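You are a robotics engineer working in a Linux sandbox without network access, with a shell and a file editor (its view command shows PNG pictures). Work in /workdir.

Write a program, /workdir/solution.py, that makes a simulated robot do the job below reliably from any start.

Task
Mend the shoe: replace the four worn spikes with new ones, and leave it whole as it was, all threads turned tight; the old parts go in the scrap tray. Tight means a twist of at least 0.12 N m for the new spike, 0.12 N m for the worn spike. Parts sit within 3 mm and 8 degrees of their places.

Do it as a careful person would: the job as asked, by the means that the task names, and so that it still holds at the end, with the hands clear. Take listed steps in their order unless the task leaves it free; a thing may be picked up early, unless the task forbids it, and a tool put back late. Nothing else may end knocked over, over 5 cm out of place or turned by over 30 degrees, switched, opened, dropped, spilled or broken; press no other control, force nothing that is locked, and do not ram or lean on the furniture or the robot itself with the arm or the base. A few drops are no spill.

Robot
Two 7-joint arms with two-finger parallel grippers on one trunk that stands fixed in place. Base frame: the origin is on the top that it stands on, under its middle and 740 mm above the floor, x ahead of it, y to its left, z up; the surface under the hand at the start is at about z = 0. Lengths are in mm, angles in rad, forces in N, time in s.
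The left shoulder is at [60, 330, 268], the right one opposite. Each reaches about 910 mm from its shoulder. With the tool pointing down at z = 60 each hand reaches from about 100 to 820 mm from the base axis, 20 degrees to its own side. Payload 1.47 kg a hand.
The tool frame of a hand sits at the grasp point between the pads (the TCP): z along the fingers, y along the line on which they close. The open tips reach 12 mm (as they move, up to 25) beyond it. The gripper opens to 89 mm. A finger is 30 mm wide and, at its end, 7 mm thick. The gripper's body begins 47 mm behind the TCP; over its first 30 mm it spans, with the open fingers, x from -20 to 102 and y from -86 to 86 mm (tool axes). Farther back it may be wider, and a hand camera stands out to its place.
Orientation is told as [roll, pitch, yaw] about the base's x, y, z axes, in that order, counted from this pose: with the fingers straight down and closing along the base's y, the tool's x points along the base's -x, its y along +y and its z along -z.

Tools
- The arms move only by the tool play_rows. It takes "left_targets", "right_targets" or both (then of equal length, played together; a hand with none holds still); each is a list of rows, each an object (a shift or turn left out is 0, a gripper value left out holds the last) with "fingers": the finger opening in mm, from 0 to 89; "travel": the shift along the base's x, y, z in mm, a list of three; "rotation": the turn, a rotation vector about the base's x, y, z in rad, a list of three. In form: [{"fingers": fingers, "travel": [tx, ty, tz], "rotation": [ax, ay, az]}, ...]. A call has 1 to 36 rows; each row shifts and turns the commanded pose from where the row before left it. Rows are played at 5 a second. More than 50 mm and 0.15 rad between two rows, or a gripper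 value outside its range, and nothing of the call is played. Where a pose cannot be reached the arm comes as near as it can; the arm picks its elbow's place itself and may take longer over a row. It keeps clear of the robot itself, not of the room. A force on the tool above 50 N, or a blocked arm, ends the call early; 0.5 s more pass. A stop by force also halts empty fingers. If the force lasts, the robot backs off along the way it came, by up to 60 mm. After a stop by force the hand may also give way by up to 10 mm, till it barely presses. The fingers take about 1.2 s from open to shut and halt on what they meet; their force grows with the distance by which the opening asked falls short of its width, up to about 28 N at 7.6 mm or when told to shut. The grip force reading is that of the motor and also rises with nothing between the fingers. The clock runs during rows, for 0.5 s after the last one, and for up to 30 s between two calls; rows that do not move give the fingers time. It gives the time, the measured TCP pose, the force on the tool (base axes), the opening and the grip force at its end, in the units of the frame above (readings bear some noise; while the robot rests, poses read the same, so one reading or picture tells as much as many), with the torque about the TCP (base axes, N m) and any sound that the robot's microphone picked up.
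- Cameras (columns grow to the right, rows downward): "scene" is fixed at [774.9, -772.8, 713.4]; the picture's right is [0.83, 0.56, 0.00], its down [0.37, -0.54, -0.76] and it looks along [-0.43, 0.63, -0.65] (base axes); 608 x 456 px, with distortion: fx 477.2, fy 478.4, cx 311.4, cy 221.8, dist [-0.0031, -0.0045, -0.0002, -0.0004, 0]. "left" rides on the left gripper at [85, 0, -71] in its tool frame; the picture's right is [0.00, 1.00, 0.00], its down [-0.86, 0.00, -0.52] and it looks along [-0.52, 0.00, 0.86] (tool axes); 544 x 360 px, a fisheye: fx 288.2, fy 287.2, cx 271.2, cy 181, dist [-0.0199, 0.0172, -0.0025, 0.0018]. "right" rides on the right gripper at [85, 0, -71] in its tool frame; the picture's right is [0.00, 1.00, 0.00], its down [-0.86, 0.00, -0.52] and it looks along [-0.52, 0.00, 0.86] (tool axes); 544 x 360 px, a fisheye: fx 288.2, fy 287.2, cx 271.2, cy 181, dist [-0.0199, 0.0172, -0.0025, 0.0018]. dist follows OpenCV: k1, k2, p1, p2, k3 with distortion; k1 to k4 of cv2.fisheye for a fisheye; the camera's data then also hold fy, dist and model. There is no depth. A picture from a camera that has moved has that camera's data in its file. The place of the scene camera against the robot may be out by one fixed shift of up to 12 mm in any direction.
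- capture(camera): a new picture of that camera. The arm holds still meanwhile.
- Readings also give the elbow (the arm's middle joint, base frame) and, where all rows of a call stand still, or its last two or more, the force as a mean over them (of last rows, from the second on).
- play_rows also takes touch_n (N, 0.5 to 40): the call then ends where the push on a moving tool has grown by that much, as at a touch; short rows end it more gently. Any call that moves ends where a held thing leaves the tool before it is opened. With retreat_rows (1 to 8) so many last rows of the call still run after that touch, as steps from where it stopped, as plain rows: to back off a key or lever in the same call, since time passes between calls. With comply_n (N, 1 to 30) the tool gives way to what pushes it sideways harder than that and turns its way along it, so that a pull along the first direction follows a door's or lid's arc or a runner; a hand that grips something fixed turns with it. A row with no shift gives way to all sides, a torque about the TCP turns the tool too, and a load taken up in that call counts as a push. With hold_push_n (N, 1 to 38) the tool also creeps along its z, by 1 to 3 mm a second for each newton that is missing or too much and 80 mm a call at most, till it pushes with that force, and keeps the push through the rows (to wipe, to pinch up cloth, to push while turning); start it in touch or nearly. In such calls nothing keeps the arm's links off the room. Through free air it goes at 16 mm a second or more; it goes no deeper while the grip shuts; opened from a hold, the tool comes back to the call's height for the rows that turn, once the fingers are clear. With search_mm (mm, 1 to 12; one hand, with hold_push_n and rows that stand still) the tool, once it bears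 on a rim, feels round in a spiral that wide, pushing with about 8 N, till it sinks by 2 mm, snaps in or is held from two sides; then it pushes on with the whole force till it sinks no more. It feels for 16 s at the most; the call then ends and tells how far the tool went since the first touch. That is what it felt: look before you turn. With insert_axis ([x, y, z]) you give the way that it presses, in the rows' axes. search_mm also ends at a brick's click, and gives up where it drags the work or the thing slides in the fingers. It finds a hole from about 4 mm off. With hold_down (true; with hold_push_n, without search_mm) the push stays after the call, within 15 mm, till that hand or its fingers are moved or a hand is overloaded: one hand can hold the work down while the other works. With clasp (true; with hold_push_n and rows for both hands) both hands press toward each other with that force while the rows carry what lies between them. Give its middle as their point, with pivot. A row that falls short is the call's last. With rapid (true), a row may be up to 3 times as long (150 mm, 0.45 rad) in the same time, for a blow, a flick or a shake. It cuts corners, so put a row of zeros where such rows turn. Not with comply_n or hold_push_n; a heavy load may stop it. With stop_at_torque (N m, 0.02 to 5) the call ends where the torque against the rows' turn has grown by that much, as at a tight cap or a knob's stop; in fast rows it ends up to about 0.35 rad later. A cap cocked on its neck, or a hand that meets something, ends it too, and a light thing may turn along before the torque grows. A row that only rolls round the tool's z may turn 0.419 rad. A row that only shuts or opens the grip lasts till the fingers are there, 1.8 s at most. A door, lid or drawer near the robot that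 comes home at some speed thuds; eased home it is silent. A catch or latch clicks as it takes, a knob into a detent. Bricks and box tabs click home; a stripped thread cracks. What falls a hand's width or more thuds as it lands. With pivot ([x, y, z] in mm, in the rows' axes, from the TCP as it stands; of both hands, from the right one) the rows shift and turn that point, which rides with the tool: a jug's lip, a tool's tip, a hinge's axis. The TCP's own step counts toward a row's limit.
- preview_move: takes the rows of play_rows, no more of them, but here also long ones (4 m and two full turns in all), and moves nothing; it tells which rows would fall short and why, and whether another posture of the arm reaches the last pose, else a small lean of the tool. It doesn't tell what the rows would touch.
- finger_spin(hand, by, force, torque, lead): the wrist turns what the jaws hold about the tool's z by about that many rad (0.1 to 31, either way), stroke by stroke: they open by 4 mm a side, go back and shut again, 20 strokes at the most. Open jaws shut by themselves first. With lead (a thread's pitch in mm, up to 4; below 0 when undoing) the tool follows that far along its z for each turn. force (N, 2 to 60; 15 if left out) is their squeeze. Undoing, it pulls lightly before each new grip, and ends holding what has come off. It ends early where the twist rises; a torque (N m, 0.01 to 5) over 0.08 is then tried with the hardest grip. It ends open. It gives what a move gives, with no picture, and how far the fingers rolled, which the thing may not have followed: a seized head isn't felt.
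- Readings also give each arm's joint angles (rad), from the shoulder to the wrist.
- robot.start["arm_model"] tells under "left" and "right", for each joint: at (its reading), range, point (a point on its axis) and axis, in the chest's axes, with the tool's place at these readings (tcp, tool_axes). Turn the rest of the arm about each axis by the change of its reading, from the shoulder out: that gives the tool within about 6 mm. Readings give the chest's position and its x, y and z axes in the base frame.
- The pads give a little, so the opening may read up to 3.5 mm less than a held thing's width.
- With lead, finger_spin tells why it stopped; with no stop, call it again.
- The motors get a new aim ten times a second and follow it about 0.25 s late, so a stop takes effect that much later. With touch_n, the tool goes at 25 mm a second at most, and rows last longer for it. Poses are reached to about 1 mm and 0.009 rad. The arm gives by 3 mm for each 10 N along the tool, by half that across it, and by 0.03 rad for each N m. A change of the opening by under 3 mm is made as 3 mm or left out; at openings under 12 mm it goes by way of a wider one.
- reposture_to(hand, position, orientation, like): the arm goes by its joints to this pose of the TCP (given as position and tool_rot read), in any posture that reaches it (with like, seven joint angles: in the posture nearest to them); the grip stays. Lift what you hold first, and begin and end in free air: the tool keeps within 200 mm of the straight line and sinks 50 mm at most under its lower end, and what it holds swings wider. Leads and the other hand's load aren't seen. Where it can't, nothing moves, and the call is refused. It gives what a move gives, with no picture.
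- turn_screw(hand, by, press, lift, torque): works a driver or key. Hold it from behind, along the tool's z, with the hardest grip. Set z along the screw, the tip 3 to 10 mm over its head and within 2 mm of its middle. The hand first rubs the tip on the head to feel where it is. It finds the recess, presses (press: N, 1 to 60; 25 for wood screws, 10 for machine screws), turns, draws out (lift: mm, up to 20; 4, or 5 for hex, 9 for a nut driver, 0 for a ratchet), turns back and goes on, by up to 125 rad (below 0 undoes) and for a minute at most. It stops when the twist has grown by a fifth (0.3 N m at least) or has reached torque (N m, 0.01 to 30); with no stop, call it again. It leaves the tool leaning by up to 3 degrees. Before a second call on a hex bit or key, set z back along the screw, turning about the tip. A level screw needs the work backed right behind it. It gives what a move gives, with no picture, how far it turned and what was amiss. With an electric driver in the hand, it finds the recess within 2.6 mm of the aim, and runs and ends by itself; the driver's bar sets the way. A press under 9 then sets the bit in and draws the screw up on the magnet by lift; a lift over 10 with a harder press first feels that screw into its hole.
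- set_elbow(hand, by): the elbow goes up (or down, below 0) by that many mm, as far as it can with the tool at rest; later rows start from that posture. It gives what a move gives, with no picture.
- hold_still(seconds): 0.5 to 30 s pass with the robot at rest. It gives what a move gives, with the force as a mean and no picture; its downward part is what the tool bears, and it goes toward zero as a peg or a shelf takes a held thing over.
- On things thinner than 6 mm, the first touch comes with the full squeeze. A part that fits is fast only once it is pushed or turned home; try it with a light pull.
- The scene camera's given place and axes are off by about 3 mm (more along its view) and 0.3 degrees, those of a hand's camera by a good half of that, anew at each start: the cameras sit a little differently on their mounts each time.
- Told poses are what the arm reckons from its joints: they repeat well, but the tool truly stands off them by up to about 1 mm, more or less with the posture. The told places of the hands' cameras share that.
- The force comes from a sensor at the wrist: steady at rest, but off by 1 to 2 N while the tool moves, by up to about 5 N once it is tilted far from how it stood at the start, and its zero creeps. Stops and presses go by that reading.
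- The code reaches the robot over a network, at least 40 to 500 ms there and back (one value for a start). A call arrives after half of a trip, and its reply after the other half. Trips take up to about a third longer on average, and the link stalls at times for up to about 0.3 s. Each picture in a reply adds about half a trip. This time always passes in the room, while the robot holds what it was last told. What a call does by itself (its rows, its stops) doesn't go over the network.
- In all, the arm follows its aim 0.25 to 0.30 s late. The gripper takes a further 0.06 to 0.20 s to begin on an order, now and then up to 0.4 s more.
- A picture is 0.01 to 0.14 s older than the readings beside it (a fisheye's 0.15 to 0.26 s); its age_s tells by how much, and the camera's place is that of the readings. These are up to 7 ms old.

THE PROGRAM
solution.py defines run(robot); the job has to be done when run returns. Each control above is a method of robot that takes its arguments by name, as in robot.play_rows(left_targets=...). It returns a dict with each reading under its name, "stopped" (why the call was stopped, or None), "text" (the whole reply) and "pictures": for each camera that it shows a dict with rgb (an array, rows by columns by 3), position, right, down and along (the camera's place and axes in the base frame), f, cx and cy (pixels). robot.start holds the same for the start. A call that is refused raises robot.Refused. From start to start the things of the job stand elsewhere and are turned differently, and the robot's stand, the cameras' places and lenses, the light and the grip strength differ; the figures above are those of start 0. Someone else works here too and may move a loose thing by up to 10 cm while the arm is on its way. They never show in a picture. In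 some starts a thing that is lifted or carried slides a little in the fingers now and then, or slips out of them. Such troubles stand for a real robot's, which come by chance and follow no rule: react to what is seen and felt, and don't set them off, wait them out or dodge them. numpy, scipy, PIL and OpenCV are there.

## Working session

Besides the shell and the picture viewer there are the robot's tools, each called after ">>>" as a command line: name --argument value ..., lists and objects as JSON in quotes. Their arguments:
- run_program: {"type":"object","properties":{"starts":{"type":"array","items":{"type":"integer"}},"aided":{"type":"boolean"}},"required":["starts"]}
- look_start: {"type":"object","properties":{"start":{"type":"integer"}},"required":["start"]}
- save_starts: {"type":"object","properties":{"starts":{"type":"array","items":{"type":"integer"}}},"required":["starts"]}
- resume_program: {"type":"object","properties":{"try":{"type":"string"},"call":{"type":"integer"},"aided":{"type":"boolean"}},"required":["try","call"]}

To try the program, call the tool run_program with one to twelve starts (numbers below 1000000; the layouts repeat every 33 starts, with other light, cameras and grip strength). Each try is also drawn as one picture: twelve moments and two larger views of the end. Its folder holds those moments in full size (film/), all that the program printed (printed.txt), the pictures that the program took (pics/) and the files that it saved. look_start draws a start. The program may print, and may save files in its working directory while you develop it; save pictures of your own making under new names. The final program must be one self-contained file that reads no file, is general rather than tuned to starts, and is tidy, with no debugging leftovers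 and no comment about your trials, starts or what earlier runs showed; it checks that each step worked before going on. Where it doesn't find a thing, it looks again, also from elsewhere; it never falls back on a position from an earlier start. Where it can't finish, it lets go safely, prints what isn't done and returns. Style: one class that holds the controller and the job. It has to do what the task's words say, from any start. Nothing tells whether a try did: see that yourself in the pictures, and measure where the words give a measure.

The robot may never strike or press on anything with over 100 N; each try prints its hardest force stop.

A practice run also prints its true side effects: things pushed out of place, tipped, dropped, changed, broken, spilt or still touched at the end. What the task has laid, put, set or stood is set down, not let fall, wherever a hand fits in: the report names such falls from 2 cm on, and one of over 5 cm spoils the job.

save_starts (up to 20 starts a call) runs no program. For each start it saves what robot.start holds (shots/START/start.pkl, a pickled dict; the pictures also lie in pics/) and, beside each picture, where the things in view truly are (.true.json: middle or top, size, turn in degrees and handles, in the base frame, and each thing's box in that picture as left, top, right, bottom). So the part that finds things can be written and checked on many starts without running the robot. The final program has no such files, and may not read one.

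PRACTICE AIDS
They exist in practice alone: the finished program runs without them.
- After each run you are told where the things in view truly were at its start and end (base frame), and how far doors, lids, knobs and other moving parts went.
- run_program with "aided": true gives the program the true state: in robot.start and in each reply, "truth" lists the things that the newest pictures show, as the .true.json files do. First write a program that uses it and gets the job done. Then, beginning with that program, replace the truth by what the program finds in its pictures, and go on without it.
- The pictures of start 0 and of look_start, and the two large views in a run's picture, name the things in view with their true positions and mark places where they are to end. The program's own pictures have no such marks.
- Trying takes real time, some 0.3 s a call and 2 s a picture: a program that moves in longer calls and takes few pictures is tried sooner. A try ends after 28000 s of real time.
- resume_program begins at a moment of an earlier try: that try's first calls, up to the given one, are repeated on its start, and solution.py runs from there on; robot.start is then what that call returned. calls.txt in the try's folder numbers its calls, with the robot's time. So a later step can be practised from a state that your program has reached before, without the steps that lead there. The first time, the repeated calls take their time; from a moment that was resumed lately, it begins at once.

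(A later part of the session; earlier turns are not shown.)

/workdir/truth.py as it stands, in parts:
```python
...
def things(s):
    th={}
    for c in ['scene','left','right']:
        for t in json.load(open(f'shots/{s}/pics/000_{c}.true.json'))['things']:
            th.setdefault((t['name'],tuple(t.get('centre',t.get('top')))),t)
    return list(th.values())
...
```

```bash
cd /workdir && cat src/d_looking.py
```

```text
    # ------------------------------------------------------------------------------------------- looking

    def capture(self, camera):
        time.sleep(0.3)  # a picture is older than the readings
        return read_picture(camera, self.robot.capture(camera=camera)["pictures"][camera], self.corrections[camera])

    def look(self, camera=None):
        view = self.capture(camera or self.hand)
        self.study(view)
        return view

    def look_at(self, point, unlike=(), ranges=(210, 270, 340), hands=None):
        """Bring a hand's camera to see a point, from another side than the views in unlike."""
        hands = hands or self.free_hands()
        options, along = [], np.arange(20.0, 200, 12)
        blockers = np.concatenate([placed(SHOE, self.shoe), STAND])
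        posts = np.concatenate([MAST] + [self.balls(hand, self.joints(hand))[self.arms[hand].link < 2] for hand in HANDS])
        for yaw, pitch, roll in product(np.arange(12) * np.pi / 6, (0, -0.3, -0.6, 0.35, 0.8), (0, 0.5, -0.5)):
            tool = tool_pose((0, 0, 0), yaw, pitch, roll)
            way = tool[:3, :3] @ (-0.34, 0, 0.94)
            line = point - along[:, None] * way
            clear = np.minimum(solid_distance(line, blockers), ball_distance(line, posts)) - np.minimum(16, along / 2)
            price = 0.6 * abs(pitch) + 0.8 * abs(roll) + np.clip(-clear.min(), 0, 16) / 2
            price += sum(4 * max(0, 1 - distance(way, unit(point - view.pose[:3, 3])) / 0.7) for view in unlike)
            options += [Record(pose=shifted(tool, point - far * way - tool[:3, :3] @ LENS), price=price + far / 130)
                        for far in ranges]
        self.go(self.plan(options, hands, approach=False))
        return self.look()

    def study(self, view):
        """Bring all that is known of the shoe and the loose things up to date with a view."""
        view.depth = self.depth_map(view)
        self.track_sockets(view)
        for kind in self.boxes:
            self.track_box(view, kind)
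        for kind in self.loose:
            self.track_loose(view, kind)

    def depth_map(self, view):
        """How far each pixel's ray gets before the robot or the shoe is in its way."""
        origin, ways = view.pose[:3, 3], rays(view, coarse_pixels(view))
        balls = [MAST] + [self.balls(hand, self.joints(hand)) for hand in HANDS]
        if self.held:
            balls.append([(*(self.tool() @ self.held.inside)[:3, 3], 18)])
        balls = np.concatenate(balls)
        balls = balls[distance(balls[:, :3], origin) > balls[:, 3] + 22]
        ahead = ways @ (balls[:, :3] - origin).T
        hit = (ahead > 0) & (distance(balls[:, :3], origin) ** 2 - ahead ** 2 < (balls[:, 3] + 4) ** 2)
        depth = np.where(hit, ahead, 9999).min(-1)
        solids = np.concatenate([placed(SHOE, self.shoe), STAND])
        for height in (SOLE - 1, 120, 100, 80, 60, 40):
            far = (height - origin[2]) / np.minimum(ways[..., 2], -1e-3)
            inside = (far > 0) & (solid_distance(origin + far[..., None] * ways, solids) <= 0)
            depth = np.where(inside, np.minimum(depth, far), depth)
        return cv2.resize(depth.astype(np.float32), view.size, interpolation=cv2.INTER_NEAREST)

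    def unhidden(self, view, points, border=8):
        columns, rows = np.clip(project(view, points), 0, np.array(view.size) - 1).astype(int).T
        return in_frame(view, points, border) & (view.depth[rows, columns] > distance(points, view.pose[:3, 3]) - 25)

    def plain_to_see(self, view, point):
        round_about = point + np.array([(0, 0, 0), (13, 0, 0), (-13, 0, 0), (0, 13, 0), (0, -13, 0)])
        return self.unhidden(view, round_about).all()

    def without_spikes(self, view, known, points):
        """A mask less the pixels that spikes at these points take up."""
        known = known.astype(np.uint8)
        for point in points:
            if in_frame(view, point, -60):
                cv2.fillConvexPoly(known, cv2.convexHull(project(view, point + 1.3 * SHAPES["new"].points).astype(np.int32)), 0)
        return known > 0

    def spike_patch(self, view, kind, point):
        others = [other for other in self.loose[kind] + [self.socket_at(socket) for socket in range(len(SOCKETS))]
                  if distance(other, point) > 22]
        known = view.depth > distance(point, view.pose[:3, 3]) - 25
        return cut_patch(view, kind, pose_at(point), self.without_spikes(view, known, others))

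    def track_sockets(self, view):
        """Note what sits in each socket, then place the shoe and the cameras by all spikes seen so far."""
        found = [(point, kind) for kind in PRONG_TOP for point, area in blobs(view, view.masks[kind], SEATED) if area > 150]
        for socket in range(len(SOCKETS)):
            place = self.socket_at(socket)
            if unit(view.pose[:3, 3] - place)[2] < 0.45 or not self.plain_to_see(view, place):
                continue
            fits = []
            for kind in PRONG_TOP:
                start = min([point for point, other in found if other == kind and distance(point, place) < 20],
                            key=lambda point: distance(point, place), default=None)
                for point in () if start is None else (start, place):
                    fit = best_fit([self.spike_patch(view, kind, place)], kind, spun(pose_at(point), 2), (8, 8, 0, 0, 0, 0, 1))
                    fits.append((fit.misfit, kind, fit.pose[:3, 3]))
                    if fit.misfit < 0.15:
                        break
            misfit, kind, point = min(fits, key=lambda fit: fit[0], default=(1, None, None))
            if misfit < 0.45:
                self.seen[socket] = kind
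            if misfit < 0.17 and self.state.get(socket) not in ("empty", "started"):
                far = distance(point, view.pose[:3, 3])
                self.sightings.append(Record(camera=view.camera, told=view.told, socket=socket, error=0.2 + far / 400 + 5 * misfit,
                                             way=unit(carry(np.linalg.inv(view.pose), point))))
        if self.sightings:
            self.adjust()
            view.pose = view.told @ self.corrections[view.camera]

    def adjust(self):
        cameras = list(self.corrections)
        which, told, ways, sockets, errors = (np.array(column) for column in zip(*(
            (cameras.index(seen.camera), seen.told, seen.way, seen.socket, seen.error) for seen in self.sightings)))
        errors *= np.where(np.arange(len(errors))[::-1] < 12, 1, 1.6)  # the newest share the arm's present error
        slack = np.concatenate([[30, 30, 0.1]] + [[7] * 3 + [0.005] * 3 if camera == "scene" else [1.3] * 3 + [0.003] * 3
                                                  for camera in cameras])

        def unpacked(values):
            values = values * slack
            return (self.shoe @ pose_at((*values[:2], 0), values[2] * UP),
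                    np.array([pose_at(six[:3], six[3:]) for six in values[3:].reshape(-1, 6)]))

        def misses(values):
            shoe, corrections = unpacked(values)
            poses = told @ corrections[which]
            spikes = carry(shoe, np.c_[SOCKETS[sockets], np.full(len(sockets), SEATED)])
            miss = np.cross(np.einsum("nab,nb->na", poses[:, :3, :3], ways), spikes - poses[:, :3, 3])
            return np.append(miss / errors[:, None], values)

        self.shoe, corrections = unpacked(least_squares(misses, np.zeros(len(slack)), loss="soft_l1", f_scale=2).x)
        self.corrections = dict(zip(cameras, corrections))

    def track_box(self, view, kind):
        """Follow the tray or the block, either of which may have been moved."""
        old, middle = self.boxes[kind], SHAPES[kind].points[:, 2].max()
        ground = at_height(view, coarse_pixels(view), middle)
        near = self.on_bench(ground) & (distance(ground, self.socket_at(3, 0)) < 650)
        known = (full_size(view, near) > 0.5) & (view.depth > full_size(view, distance(ground, view.pose[:3, 3])) - 25)
        slack = (15, 15, 0, 0, 0, 0.2, 0)
        patches = [(area, point) for point, area in blobs(view, view.masks[kind] & known, middle) if area > 3500]
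        if old is not None:
            shown = self.unhidden(view, carry(old, SHAPES[kind].points)).mean()
            if shown > 0.25:
                fit = fit_pose([cut_patch(view, kind, old, known)], kind, old, slack)
                if fit.misfit < 0.25:
                    self.boxes[kind] = fit.pose
                    return
                if fit.misfit > 0.6:
                    self.boxes[kind] = None
            else:
                patches = [(area, point) for area, point in patches if distance(point, old[:3, 3]) > 90]
        if patches:
            point = max(patches, key=lambda patch: patch[0])[1]
            turn = heading(self.shoe if old is None else old)
            guesses = [pose_at(point, (turn + k * np.pi / 6) * UP) for k in (0, 1, -1, 2, -2, 3)]
            fit = best_fit([cut_patch(view, kind, guesses[0], known)], kind, guesses, (60, 60, 0, 0, 0, 0.5, 0))
            if fit.misfit < 0.25:
                self.boxes[kind] = fit.pose

    def track_loose(self, view, kind):
        """Renew the list of spikes of one kind that lie about, and note worn ones that lie in the tray."""
        origin, found = view.pose[:3, 3], []
        for point, area in blobs(view, view.masks[kind], STEM_END):
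            share = lambda floor: (origin[2] - floor - STEM_END) / (origin[2] - STEM_END)
            floor = next(floor for floor in (SOLE, BLOCK_SIZE[2], TRAY_FLOOR, 0.0)
                         if floor in self.floors(origin + share(floor) * (point - origin)))
            point, area = origin + share(floor) * (point - origin), area * share(floor) ** 2
            seated = any(distance(point, self.socket_at(socket)) < 20 for socket in range(len(SOCKETS))
                         if self.state.get(socket) != "empty")
            if seated or not (150 < area < 1300 and self.on_bench(point) and self.unhidden(view, point[None], 0)[0]):
                continue
            if kind == "worn" and floor == TRAY_FLOOR:
                spot = carry(np.linalg.inv(self.boxes["tray"]), point)
                if self.strays() and all(distance(spot, other) > 20 for other in self.scrapped):
                    self.scrapped.append(spot)
            elif kind == "new" or all(outline_distance(point, solid) > 5 for solid in self.box_solid("block")):
                found.append(point)
        self.loose[kind] = found + [old for old in self.loose[kind] if not self.plain_to_see(view, old)
                                    and all(distance(old, point) > 28 for point in found)]

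    def search(self, found, what):
        """Look about, from more and more places, till found() holds."""
        spots = [(x, side * 70) for x in (-200, -40) for side in (1, -1)] + [(70, 0), (200, 0), (-330, 0), (-480, 0)]
        spots += [(x, side * 240) for x in (-330, -80, 170) for side in (1, -1)] + [(400, 0)]
        spots = list(carry(self.shoe, [(x, y, STEM_END) for x, y in spots]))
        if self.last_place is not None:
            spots = [self.last_place] + sorted(spots, key=lambda spot: distance(spot, self.last_place))
        if not found():
            self.look("scene")
        for spot in spots:
            if found():
                return
            try:
                self.look_at(spot, ranges=(300, 380))
            except (RuntimeError, self.robot.Refused) as trouble:
                print(f"Looking for {what}: {trouble}.")
                self.withdraw()
        if not found():
            raise RuntimeError(f"{what} is nowhere to be seen")

    def locate(self, kind, near, views):
        """The pose of the loose spike nearest to a point, and the height of what it rests on."""
        point = min(self.loose[kind], key=lambda point: distance(point, near), default=None)
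        if point is None or distance(point, near) > 45:
            raise RuntimeError("the spike isn't where it was seen")
        patches = [self.spike_patch(view, kind, point) for view in views]
        slack = (8, 8, 1 if len(views) == 1 else 6, 0.3, 0.3, 0.3, 1)
        fit = best_fit(patches, kind, spun(pose_at(point)), slack[:3] + (0.04, 0.04, 0, 1))
        if fit.misfit > 0.065:
            turns = [angle * np.array([np.cos(side), np.sin(side), 0]) for angle in (0.5, 1.0, 1.57, 2.15)
                     for side in np.arange(8) * np.pi / 4] + [(np.pi, 0, 0)]
            guesses = [guess for turn in turns for guess in spun(pose_at(point, turn), 2)]
            toppled = best_fit(patches, kind, guesses, slack)
            if toppled.misfit < 0.8 * fit.misfit - 0.005:
                fit = toppled
        low = lowest_point(kind, fit.pose)
        fit.floor = min({0.0, *self.floors(fit.pose[:3, 3])}, key=lambda floor: abs(floor - low))
        if abs(fit.floor - low) < 5:
            way = fit.pose[:3, 3] - views[-1].pose[:3, 3]
            fit.pose = shifted(fit.pose, way * (fit.floor - low) / way[2])
        self.loose[kind] = [fit.pose[:3, 3] if other is point else other for other in self.loose[kind]]
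        return fit

    def look_in_hand(self):
        """Find how the new spike now sits between the pads."""
        view, tool = self.look(), self.tool()
        spike = tool @ self.held.inside
        ways = rays(view, coarse_pixels(view)) * distance(spike[:3, 3], view.pose[:3, 3])
        between = np.abs((view.pose[:3, 3] + ways - spike[:3, 3]) @ tool[:3, 1]) < SPIKE_RADIUS + 1.5  # the pads mirror it
        others = self.loose["new"] + [self.socket_at(socket) for socket, state in self.state.items() if state in ("tight", "sound")]
        patches = [cut_patch(view, "new", spike, self.without_spikes(view, full_size(view, between) > 0.5, others))]
        slack, axes = (4, 1, 4, 0, 0.15, 0, 1), tool[:3, :3]
        fit = best_fit(patches, "new", spun(spike), slack, axes)
        if fit.misfit > 0.12:
            guesses = [guess for angle in np.arange(1, 12) * np.pi / 6 for guess in spun(shifted(
                pose_at(turn=angle * axes[:, 1]) @ shifted(spike, -spike[:3, 3]), spike[:3, 3]), 2)]
            turned = best_fit(patches, "new", guesses, slack, axes)
            fit = turned if turned.misfit < 0.7 * fit.misfit else fit
        if fit.misfit < 0.25:
            self.held.inside = np.linalg.inv(tool) @ fit.pose
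```

```bash
cd /workdir && cat src/e_job.py
```

```text
    # ------------------------------------------------------------------------------------------ handling

    def fetch(self, kind, hands):
        """Find a loose spike and pick it up."""
        self.search(lambda: self.loose[kind], f"a loose {kind} spike")
        tried = lambda point: self.failures[tuple(np.round(point[:2] / 60))]
        near = min(self.loose[kind], key=lambda point: 300 * tried(point) + distance(
            point, self.tool()[:3, 3] if self.last_place is None else self.last_place))
        self.failures[tuple(np.round(near[:2] / 60))] += 1
        views = [self.look_at(near, hands={hand: price / 2 for hand, price in hands.items()})]
        spike = self.locate(kind, near, views)
        while len(views) < 3 and (spike.misfit > 0.13 or len(views) < 2 and tilt(spike.pose) > 0.2):
            views.append(self.look_at(spike.pose[:3, 3], unlike=views))
            spike = self.locate(kind, spike.pose[:3, 3], views)
        for _ in range(3):
            if spike.misfit > 0.35:
                self.loose[kind] = [point for point in self.loose[kind] if distance(point, spike.pose[:3, 3]) > 10]
                raise RuntimeError("what lies there doesn't look like a spike")
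            plan = self.go(self.plan_grip(kind, spike, hands))
            self.move(backed(plan.pose, HOVER))
            views = views[-2:] + [self.look()]
            before, spike = spike.pose, self.locate(kind, spike.pose[:3, 3], views)
            shift = spike.pose[:3, 3] - before[:3, 3]
            if spike.misfit < 0.35 and np.linalg.norm(shift) < 6 and distance(spike.pose[:3, 2], before[:3, 2]) < 0.3:
                return self.pick_up(kind, spike.pose, shifted(plan.pose, shift))
            self.withdraw()
        raise RuntimeError("the views of the spike don't agree")

    def plan_grip(self, kind, spike, hands):
        everything = self.loose["new"]
        self.loose["new"] = [point for point in everything if distance(point, spike.pose[:3, 3]) > 10]
        plans = self.plan(grips(kind, spike.pose, spike.floor), hands)
        self.loose["new"] = everything
        return plans

    def pick_up(self, kind, spike, grip):
        self.move(backed(grip, 20), exact=True)
        if self.feel_toward(grip, 5) and distance(self.tool()[:3, 3], grip[:3, 3]) > 1.5:
            raise RuntimeError("a finger met something beside the spike")
        self.shut()
        inside = np.linalg.inv(self.tool()) @ spike
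        inside[1, 3] = 0
        self.held, self.last_place = Record(kind=kind, inside=inside), None
        self.failures[tuple(np.round(spike[:2, 3] / 60))] = 0
        self.loose[kind] = [point for point in self.loose[kind] if distance(point, spike[:3, 3]) > 10]
        self.withdraw()
        if kind == "new":
            self.look_in_hand()

    def plan_put_down(self, spots, floor):
        """Plans to set the held spike down at one of the spots, each a point with its price."""
        options = []
        for price, pitch, height in put_downs(self.held.kind, self.held.inside)[:6]:
            for yaw in np.arange(12) * np.pi / 6:
                tool = tool_pose((0, 0, floor + height), yaw, pitch)
                ahead = (tool @ self.held.inside)[:3, 3]
                options += [Record(pose=shifted(tool, (spot - ahead) * (1, 1, 0)), price=price + extra) for spot, extra in spots]
        return self.plan(options, {self.hand: 0})

    def put_down(self, pose):
        """Lower the held spike till it touches, let go, and draw back."""
        self.move(shifted(pose, 14 * UP))
        if not self.feel_toward(shifted(pose, -9 * UP)):
            raise RuntimeError("the spike met no floor")
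        self.last_place = (self.tool() @ self.held.inside)[:3, 3]
        kind = self.held.kind
        self.release()
        if kind == "new":
            self.loose[kind].append(self.last_place)
        self.move(backed(self.tool(), 20))
        self.withdraw()

    def set_aside(self, takers=HANDS):
        """Set the held spike on an open part of the bench, as upright as can be, to be gripped anew."""
        spots = carry(self.shoe, [(x, y, 0) for x in range(-500, 450, 35) for y in range(-300, 400, 35)])
        far = lambda solids: np.min([outline_distance(spots, solid) for solid in solids], axis=0)
        tall = np.concatenate([placed([*SHOE, *KEEP_OUT], self.shoe), STAND,
                               [(*arm.shoulder[:2], 0, 0, 0, 90, 0, 0) for arm in self.arms.values()]])
        room = np.minimum(far(tall) - 100, 2 * (far(self.solids()) - 50))
        stretch = lambda hand: np.abs(distance(spots[:, :2], self.arms[hand].shoulder[:2]) - 420)
        stretch = np.maximum(stretch(self.hand), np.min([stretch(hand) for hand in takers], axis=0))
        prices = crowding(room / 4) + (stretch / 170) ** 2 + distance(spots, self.tool()[:3, 3]) / 400
        best = [index for index in np.argsort(prices) if room[index] > 0 and self.on_bench(spots[index], 90)][:10]
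        self.put_down(self.go(self.plan_put_down([(spots[index], prices[index]) for index in best], 0)).pose)

    def scrap(self):
        """Lay the held worn spike in the tray."""
        for _ in range(4):
            self.search(lambda: self.boxes["tray"] is not None, "the scrap tray")
            tray = self.boxes["tray"]
            spots = [np.array([x, y, 0]) for x in range(-54, 55, 18) for y in range(-32, 33, 16)]
            nearest = lambda spot: min([distance(spot[:2], other[:2]) for other in self.scrapped], default=99)
            spots = [(carry(tray, spot), max(0, 45 - nearest(spot)) / 4) for spot in spots]
            plans = self.plan_put_down(spots, TRAY_FLOOR)
            if not plans:
                self.set_aside([hand for hand in HANDS if hand != self.hand])
                raise RuntimeError("this hand can't get into the tray")
            plan = self.go(plans)
            self.look()
            now = self.boxes["tray"]
            if now is not None and distance(now[:3, 3], tray[:3, 3]) < 12 and self.hand_spare(plan.pose[None])[0] > -4:
                self.put_down(plan.pose)
                self.look()
                return
        raise RuntimeError("the tray doesn't stay where it was seen")

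    def plan_at_socket(self, socket, direction, hands):
        """Plans to turn a spike in a socket: direction 1 undoes, -1 does up. Short strokes are the last resort."""
        place = self.socket_at(socket, SEATED + TIP - 0.5)
        options = [Record(pose=tool_pose(place, yaw), price=0) for yaw in np.arange(24) * np.pi / 12]
        return self.plan(options, hands, direction * STROKE) or self.plan(options, hands, direction * STROKE / 2)

    def over_socket(self, socket, plan, height):
        """The plan's pose, brought over the socket as it was last seen."""
        return shifted(plan.pose, self.socket_at(socket, height) - plan.pose[:3, 3])

    def straddle(self, socket, plan):
        """Lower the open fingers round a spike till they touch the sole; returns the pose in which to grip it."""
        self.move(self.over_socket(socket, plan, SOLE + TIP + 12), exact=True)
        touched = self.feel_toward(self.over_socket(socket, plan, SOLE + TIP - 7))
        height = self.tool()[2, 3]
        if not touched or height > SOLE + TIP + 2.5:
            raise RuntimeError("the fingers didn't come down on the sole")
        return self.over_socket(socket, plan, height + 3.5)

    def grip_at(self, home):
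        self.move(home, exact=True)
        self.shut()

    def lifts_off(self):
        """Pull lightly; tells whether the gripped spike came along."""
        height = self.tool()[2, 3]
        self.play([{"travel": [0, 0, 1.3]}] * 3)
        return self.tool()[2, 3] - height > 2.2 and self.readings[self.hand + "_grip_width"] > 17

    def unscrew(self, socket):
        plan = self.go(self.plan_at_socket(socket, 1, dict.fromkeys(self.able[socket], 0)))
        self.look()
        home = self.straddle(socket, plan)
        for _ in range(int(7 * np.pi / plan.sweep)):
            self.grip_at(home)
            self.twist(plan.sweep, 0.2)
            if self.lifts_off():
                self.state[socket], self.seen[socket] = "empty", None
                self.held = Record(kind="worn", inside=pose_at((0, 0, TIP - BITE), (np.pi, 0, 0)))
                self.move(shifted(self.tool(), 16 * UP))
                self.move(shifted(home, 25 * UP))
                self.withdraw()
                return
            self.release()
        raise RuntimeError("the worn spike doesn't come out")

    def insert(self, socket):
        """Start the held new spike in its thread, or set it down for a better grip."""
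        if self.hand not in self.able[socket] or not upright_in(self.held.inside):
            return self.set_aside(self.able[socket])
        plan = self.go(self.plan_at_socket(socket, -1, {self.hand: 0}))
        for _ in range(3):
            self.move(self.over_socket(socket, plan, SOLE + self.held.inside[2, 3] + STEM_END + 14))
            self.look_in_hand()
            if not upright_in(self.held.inside):
                break
            stem = carry(plan.pose @ self.held.inside, -STEM_END * UP)
            mouth = shifted(plan.pose, self.socket_at(socket, SOLE) - stem)
            self.move(shifted(mouth, 6 * UP), exact=True)
            if self.feel_toward(shifted(mouth, -7 * UP)):
                self.play([{}] * 2, hold_push_n=8, search_mm=5)
                pivot = (self.socket_at(socket) - self.tool()[:3, 3]) * (1, 1, 0)
                self.play([{"travel": [0, 0, -1.5]}])
                self.twist(plan.sweep, 0.14, pivot=(pivot * (np.linalg.norm(pivot) > 1.5)).tolist())
                self.play([{"travel": [0, 0, 1.0]}])
                if not self.lifts_off():
                    self.state[socket] = "started"
                    self.release()
                    return self.tighten(socket, plan)
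            self.move(shifted(self.tool(), 10 * UP))
        self.withdraw()
        self.set_aside(self.able[socket])
        raise RuntimeError("the new spike didn't start in its thread")

    def tighten(self, socket, plan=None):
        """Screw a started spike home: briskly till it is snug, then slowly up to the full twist."""
        if plan is None:
            plan = self.go(self.plan_at_socket(socket, -1, dict.fromkeys(self.able[socket], 0)))
            self.look()
        else:
            self.move(shifted(self.tool(), 3 * UP))
        home, snug = self.straddle(socket, plan), False
        for _ in range(int(7 * np.pi / -plan.sweep)):
            self.grip_at(home)
            if snug:
                tight = self.twist(-0.9, 0.03, stop_at_torque=TIGHT)
            else:
                tight, snug = False, self.twist(plan.sweep, 0.14, stop_at_torque=SNUG)
            snug = snug and (tight or abs(wrapped(heading(self.tool()) - heading(home)) + 0.9) > 0.03)
            self.release()
            if tight:
                self.state[socket] = "tight"
                self.move(shifted(home, 20 * UP))
                self.withdraw()
                return
        self.state[socket] = "empty"
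        raise RuntimeError("the new spike turns and doesn't get tight")

    # ------------------------------------------------------------------------------------------- the job

    def find_shoe(self):
        """Place the shoe by the pattern of its spikes; if it is hidden, turn the hands' cameras round."""
        views = [read_picture(camera, picture, np.eye(4)) for camera, picture in self.robot.start["pictures"].items()]
        for turn in range(9):
            score, self.shoe = max((match_sole(view) for view in views), key=lambda match: match[0])
            if score > 5.5:
                for view in views:
                    self.study(view)
                return
            self.hand = HANDS[turn % 2]
            toward_middle = np.sign(self.arms[self.hand].axes[0, 2] * self.joints(self.hand)[6]) if turn < 2 else 0
            self.spin = {**getattr(self, "spin", {}), **({self.hand: toward_middle} if toward_middle else {})}
            self.play([{"rotation": [0, 0, 0.2 * self.spin[self.hand]]}] * 5)
            views = [self.capture(self.hand), self.capture("scene")]
        self.shoe = None
        raise RuntimeError("the shoe is nowhere to be seen")

    def inspect_sole(self, hands, least):
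        """Look at the sole from several sides, till each socket has been seen."""
        self.seen, views = {}, []
        while len(views) < least or len(views) < 6 and len(self.seen) < len(SOCKETS):
            unseen = [socket for socket in range(len(SOCKETS)) if socket not in self.seen] or range(len(SOCKETS))
            middle = np.mean([self.socket_at(socket) for socket in unseen], axis=0)
            views.append(self.look_at(middle, unlike=views, ranges=(230, 280), hands=hands))

    def prepare(self):
        if self.shoe is None:
            self.find_shoe()
        for hand in HANDS:
            self.hand = hand
            self.release()
            self.park()
        for socket in range(len(SOCKETS)):
            self.able[socket] = [hand for hand in HANDS
                                 if self.plan_at_socket(socket, 1, {hand: 0}) and self.plan_at_socket(socket, -1, {hand: 0})]
        lead = max(HANDS, key=lambda hand: (sum(hand in hands for hands in self.able.values()),
                                            -abs(distance(self.socket_at(3)[:2], self.arms[hand].shoulder[:2]) - 430)))
        self.inspect_sole({lead: 0}, 3)
        self.state = {socket: {"new": "sound", "worn": "worn", None: "empty"}[self.seen.get(socket)]
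                      for socket in range(len(SOCKETS))}
        self.worn = [socket for socket, state in self.state.items() if state == "worn"]

    def strays(self):
        """How many worn spikes are out of the shoe, and neither in the hand nor seen in the tray."""
        out = sum(self.state[socket] != "worn" for socket in self.worn)
        return max(0, out - len(self.scrapped) - bool(self.held and self.held.kind == "worn"))

    def recover_stray(self):
        self.search(lambda: self.loose["worn"] or not self.strays(), "a worn spike")
        if self.strays():
            self.fetch("worn", self.free_hands())

    def steps(self):
        """What can be done now, most urgent first: (name, action, how often it may fail)."""
        sockets = lambda wanted: [socket for socket, state in self.state.items() if state == wanted]
        if not self.state:
            yield "getting ready", self.prepare, 3
        elif self.held and self.held.kind == "worn":
            yield f"laying worn spike {len(self.scrapped) + 1} in the tray", self.scrap, 5
        elif self.held:
            for socket in sockets("empty"):
                yield f"starting a new spike in socket {socket + 1}", partial(self.insert, socket), 6
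        else:
            for socket in sockets("started"):
                yield f"tightening the spike in socket {socket + 1}", partial(self.tighten, socket), 4
            if self.strays():
                yield f"finding worn spike {len(self.scrapped) + 1}", self.recover_stray, 4
            for socket in sockets("empty"):
                hands = {hand: 2.5 * (hand not in self.able[socket]) for hand in HANDS}
                yield f"fetching a new spike for socket {socket + 1}", partial(self.fetch, "new", hands), 7
            for socket in sockets("worn"):
                yield f"unscrewing the worn spike in socket {socket + 1}", partial(self.unscrew, socket), 4
        if self.held:
            yield "setting the spike down", self.set_aside, 6

    def attempt(self, name, action):
        print(f"{name.capitalize()}.")
        self.variety = min(0.05 + 0.6 * self.failures[name], 2)
        try:
            action()
        except (RuntimeError, self.robot.Refused) as trouble:
            print(f"  That failed: {trouble}.")
            self.failures[name] += 1
            self.back_off()

    def back_off(self):
        """After a failure: let go of what is fast, and draw back."""
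        if self.shoe is None or self.hand is None:
            return
        for _ in range(2):
            try:
                if not self.held:
                    self.release()
                return self.withdraw()
            except (RuntimeError, self.robot.Refused) as trouble:
                print(f"  While backing off: {trouble}.")

    def finish(self):
        if self.held:
            self.set_aside()
        self.inspect_sole(self.free_hands(), 1)
        self.park()

    def report(self):
        left = [f"socket {socket + 1} is {state}" for socket, state in self.state.items() if state not in ("tight", "sound")]
        left += [f"no new spike is seen in socket {socket + 1}" for socket, state in self.state.items()
                 if state == "tight" and self.seen.get(socket) != "new"]
        left += [f"{self.strays()} worn spike(s) not seen in the tray"] if self.strays() else []
        left += [] if self.state else ["the shoe was not inspected"]
        print("Not done: " + "; ".join(left) + "." if left else
              f"Done: {len(self.worn)} spikes replaced and tight, the worn ones are in the tray.")

    def work(self):
        for _ in range(70):
            step = next((step for step in self.steps() if self.failures[step[0]] < step[2]), None)
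            if step is None:
                break
            self.attempt(*step[:2])
        if self.state:
            self.attempt("checking the sole", self.finish)
        self.report()


def run(robot):
    Cobbler(robot).work()
```

View /workdir/start0/pics/000_scene.png

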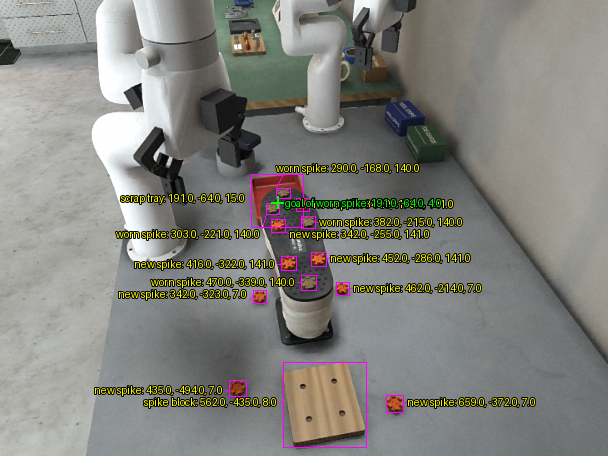

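```bash
cd /workdir && cat truth.py && cat cam.py && cat t7.py && cat sheet.py && ls runs && ls shots/0 shots/0/pics && python -c "
import truth
for t in truth.things(0): print(t)
"
```

```text
import json,pickle
def things(s):
    th={}
    for c in ['scene','left','right']:
        for t in json.load(open(f'shots/{s}/pics/000_{c}.true.json'))['things']:
            th.setdefault((t['name'],tuple(t.get('centre',t.get('top')))),t)
    return list(th.values())
if __name__=='__main__':
  import sys
  for s in map(int,sys.argv[1:]):
    th=things(s)
    d=pickle.load(open(f'shots/{s}/start.pkl','rb'))
    print('==',s,s%33,d['left_position'],d['right_position'],d['pictures']['scene']['position'])
    for n in ['new spike','scrap tray','spike block']:
        L=[t for t in th if t['name']==n and t['centre'][2]<100]
        print('  ',n,[(*[int(x) for x in t['centre']],int(t['yaw']))+((t['tilt'],) if t.get('tilt') else ()) for t in L])
import numpy as np, cv2, pickle, json
def proj(c,P):
    P=np.asarray(P,float); d=P-np.asarray(c['position'])
    x=d@np.asarray(c['right']);y=d@np.asarray(c['down']);z=d@np.asarray(c['along'])
    k=c['dist']
    if c['model']=='fisheye':
        r=np.hypot(x,y)+1e-9; t=np.arctan2(r,z); t2=t*t
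        s=t*(1+t2*(k[0]+t2*(k[1]+t2*(k[2]+t2*k[3]))))/r
        a,b=x*s,y*s
    else:
        z=np.where(z<1,1,z);a=x/z;b=y/z;r2=a*a+b*b;s=1+r2*(k[0]+r2*(k[1]+r2*k[4]))
        a,b=a*s+2*k[2]*a*b+k[3]*(r2+2*a*a),b*s+k[2]*(r2+2*b*b)+2*k[3]*a*b
    return np.stack([c['cx']+c['f']*a,c['cy']+c['fy']*b],-1)
def shoepose(th):
    W=np.array([t['centre'] for t in th if t['name']=='worn spike']);yaw=[t['yaw'] for t in th if t['name']=='worn spike'][0]
    a=np.radians(yaw);u=np.array([np.cos(a),np.sin(a)])
    heel=W[np.argmax(W[:,:2]@u),:2]
    return heel,a
def ray(c,uv):
    uv=np.asarray(uv,float).reshape(-1,1,2);K=np.array([[c['f'],0,c['cx']],[0,c['fy'],c['cy']],[0,0,1]])
    n=(cv2.fisheye.undistortPoints(uv,K,np.array(c['dist'])) if c['model']=='fisheye' else cv2.undistortPoints(uv,K,np.array(c['dist']))).reshape(-1,2)
    d=n[:,:1]*c['right']+n[:,1:]*c['down']+c['along'];return d/np.linalg.norm(d,axis=1)[:,None]
def rect(c,o,u,v,ur,vr,res,grid=20):
    g=np.stack(np.meshgrid(np.arange(ur[0],ur[1],res),np.arange(vr[1],vr[0],-res)),-1)
    uv=proj(c,np.array(o)+g[...,:1]*u+g[...,1:]*v).astype(np.float32)
    im=cv2.remap(c['rgb'][...,::-1].copy(),uv[...,0],uv[...,1],cv2.INTER_CUBIC)
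    if grid:
        for x in range(int(np.ceil(ur[0]/grid))*grid,int(ur[1]),grid):
            for y in range(int(np.ceil(vr[0]/grid))*grid,int(vr[1]),grid):
                cv2.circle(im,(int(round((x-ur[0])/res)),int(round((vr[1]-y)/res))),3 if x%(5*grid)==0 and y%(5*grid)==0 else 1,(0,255,0),-1)
    return im
import sys,pickle,numpy as np,os,time
from main import *
from cam import shoepose; from truth import things
np.set_printoptions(precision=1,suppress=True,linewidth=150)
class Fake: pass
tiles=[]
for s in (list(map(int,sys.argv[1:])) or sorted(map(int,os.listdir('shots')))):
    r=Fake();r.start=pickle.load(open(f'shots/{s}/start.pkl','rb'));th=things(s);o,a=shoepose(th)
    t=time.time();c=Cobbler(r);c.find_shoe()
    out='%5d shoe %.1f %.2f seen %s'%(s,distance(c.shoe[:2,3],o),np.degrees(wrapped(heading(c.shoe)-a)),''.join(c.seen.get(k,'-')[0] for k in range(8)))
    for k,n in (('tray','scrap tray'),('block','spike block')):
        T=[x for x in th if x['name']==n];B=c.boxes[k]
        out+=' | %s '%k+('none     ' if B is None else '?        ' if not T else '%4.0f %4.0f'%(distance(B[:2,3],T[0]['centre'][:2]),(np.degrees(heading(B))-T[0]['yaw']+90)%180-90))
    L=np.array([x['centre'] for x in th if x['name']=='new spike' and x['centre'][2]<100],float)
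    out+=' | new %s worn %d minpair %.0f'%([int(distance(L,p).min()) for p in c.loose['new']],len(c.loose['worn']),min(distance(a,b) for a,b in combinations(L,2)))
    print(out,'%.1fs'%(time.time()-t))
import sys, cv2, numpy as np
def sheet(files, out, cols=3, scale=1.0):
    ims=[cv2.imread(f) for f in files]
    ims=[cv2.resize(i,None,fx=scale,fy=scale,interpolation=cv2.INTER_AREA if scale<1 else cv2.INTER_CUBIC) for i in ims]
    h=max(i.shape[0] for i in ims); w=max(i.shape[1] for i in ims)
    rows=(len(ims)+cols-1)//cols
    S=np.zeros((rows*h,cols*w,3),np.uint8)
    for k,(i,f) in enumerate(zip(ims,files)):
        i=i.copy(); cv2.putText(i,f[-28:],(3,12),0,0.4,(0,255,255),1)
        S[k//cols*h:k//cols*h+i.shape[0],k%cols*w:k%cols*w+i.shape[1]]=i
    cv2.imwrite(out,S)
if __name__=='__main__':
    sheet(sys.argv[4:],sys.argv[1],int(sys.argv[2]),float(sys.argv[3]))
004_start0
005_start0
006_start0
007_start0
008_start0
009_start0
010_start0
011_start0
012_start0
shots/0:
pics
start.pkl

shots/0/pics:
000_left.json
000_left.png
000_left.true.json
000_right.json
000_right.png
000_right.true.json
000_scene.json
000_scene.png
000_scene.true.json
{'name': 'new spike', 'centre': [659.0, -372.0, 7.0], 'size': [25.0, 25.0, 14.0], 'yaw': 9.0, 'tilt': 0, 'foot_top_z': [0.0, 15.0], 'box': [386, 395, 403, 412]}
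{'name': 'new spike', 'centre': [342.0, -323.0, 7.0], 'size': [25.0, 25.0, 14.0], 'yaw': -84.0, 'tilt': 0, 'foot_top_z': [0.0, 15.0], 'box': [253, 290, 266, 303]}
{'name': 'new spike', 'centre': [344.0, -179.0, 141.0], 'size': [25.0, 25.0, 14.0], 'yaw': -45.0, 'tilt': 0, 'foot_top_z': [134.0, 148.0], 'box': [296, 198, 309, 211]}
{'name': 'new spike', 'centre': [342.0, -255.0, 141.0], 'size': [25.0, 25.0, 14.0], 'yaw': -45.0, 'tilt': 0, 'foot_top_z': [134.0, 148.0], 'box': [271, 219, 285, 232]}
{'name': 'new spike', 'centre': [435.0, -494.0, 7.0], 'size': [25.0, 25.0, 14.0], 'yaw': -92.0, 'tilt': 0, 'foot_top_z': [0.0, 15.0], 'box': [229, 380, 246, 396]}
{'name': 'new spike', 'centre': [416.0, -322.0, 141.0], 'size': [25.0, 25.0, 14.0], 'yaw': -45.0, 'tilt': 0, 'foot_top_z': [134.0, 148.0], 'box': [281, 256, 296, 270]}
{'name': 'new spike', 'centre': [452.0, -286.0, 141.0], 'size': [25.0, 25.0, 14.0], 'yaw': -45.0, 'tilt': 0, 'foot_top_z': [134.0, 148.0], 'box': [311, 252, 326, 266]}
{'name': 'new spike', 'centre': [462.0, -214.0, 7.0], 'size': [25.0, 25.0, 14.0], 'yaw': -110.0, 'tilt': 0, 'foot_top_z': [0.0, 15.0], 'box': [336, 282, 349, 295]}
{'name': 'worn spike', 'centre': [290.0, -168.0, 140.0], 'size': [25.0, 25.0, 12.0], 'yaw': -45.0, 'tilt': 0, 'foot_top_z': [134.0, 146.0], 'box': [276, 188, 290, 198]}
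{'name': 'worn spike', 'centre': [303.0, -221.0, 140.0], 'size': [25.0, 25.0, 12.0], 'yaw': -45.0, 'tilt': 0, 'foot_top_z': [134.0, 146.0], 'box': [266, 203, 279, 214]}
{'name': 'worn spike', 'centre': [382.0, -215.0, 140.0], 'size': [25.0, 25.0, 12.0], 'yaw': -45.0, 'tilt': 0, 'foot_top_z': [134.0, 146.0], 'box': [301, 216, 315, 228]}
{'name': 'worn spike', 'centre': [470.0, -339.0, 140.0], 'size': [25.0, 25.0, 12.0], 'yaw': -45.0, 'tilt': 0, 'foot_top_z': [134.0, 146.0], 'box': [301, 275, 316, 290]}
{'name': 'scrap', 'top': [191.0, -64.0, 4.0], 'size': [154.0, 114.0], 'yaw': -45.0}
{'name': 'spike block', 'centre': [562.0, -435.0, 8.0], 'size': [120.0, 110.0, 16.0], 'yaw': -45.0, 'tilt': 0, 'foot_top_z': [0.0, 16.0], 'box': [283, 362, 366, 447]}
{'name': 'scrap tray', 'centre': [191.0, -64.0, 15.0], 'size': [160.0, 120.0, 30.0], 'yaw': -45.0, 'tilt': 0, 'foot_top_z': [0.0, 30.0], 'box': [251, 174, 303, 227]}
```

```bash
cd /workdir && python - <<'E'
import pickle,json
d=pickle.load(open('shots/0/start.pkl','rb'))
for k,v in d.items():
    if k=='pictures':
        for c,p in v.items(): print(c,{a:(b if a!='rgb' else b.shape) for a,b in p.items()})
    else: print(k,str(v)[:300])
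E
python truth.py $(seq 0 32) | cut -c1-200 | grep -v == | grep "new spike"; cat base.py | head -60; tail -20 runs/012_start0/calls.txt
```

```text
stopped None
text time: 0.0
left_position: [391.6, -10.5, 396.3]
left_tool_rot: [0.0, 0.0, 0.0]
left_force: [0.0, 0.0, 0.0]
left_torque: [0.0, 0.0, 0.0]
left_grip_width: 88.8
left_grasp_force: 0.0
left_joint angles: [0.71, 0.019, 0.089, 1.534, -0.002, 1.588, -2.34]
left_elbow: [101.1, 289.1, 560.0]
right_position: [3
time 0.0
left_position [391.6, -10.5, 396.3]
left_tool_rot [0.0, 0.0, 0.0]
left_force [0.0, 0.0, 0.0]
left_torque [0.0, 0.0, 0.0]
left_grip_width 88.8
left_grasp_force 0.0
left_joint angles [0.71, 0.019, 0.089, 1.534, -0.002, 1.588, -2.34]
left_elbow [101.1, 289.1, 560.0]
right_position [376.5, -433.9, 372.7]
right_tool_rot [0.002, 0.002, -0.002]
right_force [0.0, 0.0, 0.0]
right_torque [0.0, 0.0, 0.0]
right_grip_width 88.8
right_grasp_force 0.0
right_joint angles [-0.995, -0.555, 0.473, 2.066, 0.244, 1.581, 2.562]
right_elbow [17.1, -220.8, 542.0]
chest position [-0.1, -0.0, 268.1]
chest axes [[1.0, -0.0002, 0.0], [0.0002, 1.0, 0.0], [0.0, 0.0, 1.0]]
scene {'position': array([ 774.9, -772.8,  713.4]), 'right': array([0.826 , 0.5636, 0.    ]), 'down': array([ 0.3667, -0.5374, -0.7595]), 'along': array([-0.428 ,  0.6273, -0.6506]), 'f': 477.2, 'cx': 311.4, 'cy': 221.8, 'fy': 478.4, 'dist': array([-0.0031, -0.0045, -0.0002, -0.0004,  0.    ]), 'model': 'radial', 'age_s': 0.121, 'rgb': (456, 608, 3)}
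right {'position': array([ 292.1, -434.1,  443.2]), 'right': array([0.0012, 1.    , 0.0018]), 'down': array([ 0.8571, -0.002 ,  0.5152]), 'along': array([ 0.5152,  0.0009, -0.8571]), 'f': 288.2, 'cx': 271.2, 'cy': 181.0, 'fy': 287.2, 'dist': array([-0.0199,  0.0172, -0.0025,  0.0018]), 'model': 'fisheye', 'age_s': 0.189, 'rgb': (360, 544, 3)}
left {'position': array([306.4, -10.3, 466.8]), 'right': array([-9.e-04,  1.e+00,  2.e-04]), 'down': array([8.564e-01, 7.000e-04, 5.162e-01]), 'along': array([ 5.162e-01,  6.000e-04, -8.564e-01]), 'f': 288.2, 'cx': 271.2, 'cy': 181.0, 'fy': 287.2, 'dist': array([-0.0199,  0.0172, -0.0025,  0.0018]), 'model': 'fisheye', 'age_s': 0.239, 'rgb': (360, 544, 3)}
arm_model {'left': {'at': [0.71087, 0.01885, 0.08901, 1.53484, -0.00157, 1.58825, -2.34118], 'range': [[-3.05433, 3.05433], [-2.02458, 2.05949], [-3.05433, 3.05433], [-0.05236, 3.15905], [-3.05433, 3.05433], [-1.65806, 3.10669], [-3.05433, 3.05433]], 'point': [[60.0, 330.0, 0.0], [60.0, 330.0, 0.0], [64.2, 32
   new spike [(659, -372, 7, 9), (342, -323, 7, -84), (435, -494, 7, -92), (462, -214, 7, -110)]
   new spike [(556, -417, 7, 179), (434, -142, 7, 98), (262, -281, 7, 147), (462, -452, 7, 29)]
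   new spike [(437, -463, 7, 53), (507, -503, 7, 155), (265, -281, 7, 68), (390, -380, 7, -148)]
   new spike [(560, -299, 7, -9), (636, -365, 7, -109), (570, -506, 7, -42), (508, -499, 7, -41)]
   new spike [(455, -233, 7, 47), (317, -366, 7, -12), (349, -458, 7, -100), (545, -473, 7, -151)]
   new spike [(121, -199, 7, 150), (191, -287, 7, 136), (389, -154, 7, 123), (262, -18, 7, -158)]
   new spike [(100, 54, 7, 169), (305, -117, 7, -15), (417, -202, 7, 46), (286, -55, 7, 102)]
   new spike [(400, -218, 7, -167), (221, -63, 11, -108, 51), (310, -170, 7, 99), (74, -180, 7, 33)]
   new spike [(351, -76, 7, 118), (380, -368, 7, 16), (571, -139, 7, -136), (263, -238, 7, -165)]
   new spike [(588, -336, 7, -159), (592, -527, 7, 19), (484, -504, 7, 92), (620, -366, 7, 52)]
   new spike [(451, -185, 7, -76), (410, -133, 7, -132), (301, -301, 7, -167), (626, -365, 7, -63)]
   new spike [(437, -441, 7, 170), (616, -384, 7, 137), (484, -487, 7, -127), (303, -371, 7, 132)]
   new spike [(356, -403, 7, -13), (662, -369, 7, 114), (560, -321, 7, -18), (517, -244, 7, -65)]
   new spike [(144, 78, 7, -168), (262, -73, 7, 4), (123, 0, 7, -100), (302, 161, 7, -84)]
   new spike [(510, -561, 7, -5), (595, -453, 7, 48), (286, -371, 7, 10), (373, -153, 7, -65)]
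   new spike [(185, -172, 7, -51), (235, -223, 7, 152), (503, -295, 7, 75), (413, -187, 7, -157)]
   new spike [(679, -446, 7, -71), (430, -448, 7, 32), (470, -165, 7, -115), (516, -528, 7, 45)]
   new spike [(665, -409, 7, -157), (566, -287, 7, 20), (413, -126, 7, -60), (446, -446, 7, 169)]
   new spike [(362, -423, 7, 66), (340, -534, 7, -72), (217, -637, 7, 109), (307, -428, 7, 17)]
   new spike [(358, -388, 7, 40), (527, -493, 7, 80), (240, -256, 7, 2), (455, -281, 7, 52)]
   new spike [(230, 62, 7, 5), (-38, 165, 7, -151, 180), (301, 134, 7, 175), (374, 223, 7, -175)]
   new spike [(449, -173, 7, 28), (534, -451, 7, 6), (494, -480, 7, -64), (422, -463, 7, -143)]
   new spike [(118, -51, 7, 88), (89, -163, 7, -53), (69, 122, 7, 14), (272, -314, 11, -50, 51)]
   new spike [(413, -130, 7, -122), (375, -382, 7, -83), (374, -97, 7, -136), (224, -281, 7, -56)]
   new spike [(327, -112, 7, -41), (268, -90, 7, 95), (115, -181, 7, 144), (125, 54, 7, 63)]
   new spike [(97, 168, 7, 55), (218, -225, 7, 9), (305, -68, 7, -146), (116, -193, 7, 5)]
   new spike [(73, -184, 7, 81), (296, -250, 7, 30), (275, -361, 7, 172), (148, -209, 7, 98)]
   new spike [(364, -91, 7, 151), (597, -336, 7, 134), (218, -271, 7, -176), (436, -136, 7, -112)]
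   new spike [(169, 80, 7, 171), (120, -97, 7, -124), (383, -20, 7, -22), (81, 116, 7, -157)]
   new spike [(613, -326, 7, 99), (386, -344, 7, 39, 4), (694, -464, 7, -103), (549, -457, 7, 4)]
   new spike [(386, -177, 7, 126), (270, -24, 7, 140), (150, -204, 7, -94), (83, 29, 7, -94)]
   new spike [(57, -144, 7, 24), (74, 46, 7, 6), (352, -119, 7, 130), (150, 27, 7, -129)]
   new spike [(527, -330, 7, 46), (550, -581, 7, -79), (405, -183, 7, 123), (600, -393, 7, -93)]
import numpy as np, cv2, pickle, time
from scipy.spatial.transform import Rotation as Rot
R0=np.diag([-1.,1.,-1.])
def rpy2R(r): return Rot.from_euler('xyz',r).as_matrix()@R0
def down(yaw): return rpy2R([0,0,yaw])
class B:
    def __init__(s,robot):
        s.r=robot; s.last=robot.start; s.n=0; s.log=[]
    def keep(s,o,tag=''):
        s.last=o; s.n+=1; s.log.append((tag,{k:v for k,v in o.items() if k not in('pictures','truth')})); pickle.dump(s.log,open('log.pkl','wb'))
        h=getattr(s,'h','right')
        extra=[l for l in o['text'].split('\n') if not l.startswith(('left_','right_','chest','time','right joints','left joints','stopped in'))]
        print(s.n,tag,'t',o['time'],'p',o[h+'_position'],'r',o[h+'_tool_rot'],'F',o[h+'_force'],'T',o[h+'_torque'],'w',o[h+'_grip_width'],o[h+'_grasp_force'],'q',o[h+'_joint angles'],'stop',(o['stopped'] or '')[:90],[e[:400] for e in extra])
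        return o
    def pose(s,h): return np.array(s.last[h+'_position']),rpy2R(s.last[h+'_tool_rot'])
    def move(s,h,p,R=None,fingers=None,step=40,rs=0.14,**kw):
        s.h=h
        p0,Ra=s.pose(h)
        if R is None: R=Ra
        d=np.array(p,float)-p0; rv=Rot.from_matrix(R@Ra.T).as_rotvec()
        n=int(max(1,np.ceil(np.linalg.norm(d)/step),np.ceil(np.linalg.norm(rv)/rs)))
        row={'travel':(d/n).tolist(),'rotation':(rv/n).tolist()}
        if fingers is not None: row['fingers']=fingers
        while n>0:
            k=min(n,36); n-=k
            o=s.keep(s.r.play_rows(**{h+'_targets':[row]*k},**kw),'move %s'%np.round(p,1))
            if o['stopped']: break
        return o
    def grip(s,h,w):
        s.h=h
        return s.keep(s.r.play_rows(**{h+'_targets':[{'fingers':w}]}),'grip %s'%w)
    def cap(s,c,name):
        o=s.r.capture(camera=c)
        rec=dict(pic=o['pictures'][c],read={k:v for k,v in s.last.items() if k not in('pictures','text')},truth=o.get('truth'))
        pickle.dump(rec,open(name+'.pkl','wb'))
        print('cap',name,list(o.keys()) if s.n<3 else '')
        return o
    def spin(s,h,**kw):
        s.h=h
        return s.keep(s.r.finger_spin(hand=h,**kw),'spin %s'%kw)
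100 175.5 s play_rows
101 178.4 s play_rows
102 179.4 s play_rows
103 180.9 s play_rows
104 181.1 s capture
105 182.2 s play_rows
106 183.4 s play_rows
107 184.5 s play_rows
108 185.6 s play_rows
109 186.7 s play_rows
110 188.0 s play_rows
111 189.1 s play_rows
112 190.2 s play_rows
113 191.3 s play_rows
114 192.4 s play_rows
115 193.5 s play_rows
116 194.6 s play_rows
117 194.8 s capture
118 196.2 s play_rows
119 197.2 s play_rows
```

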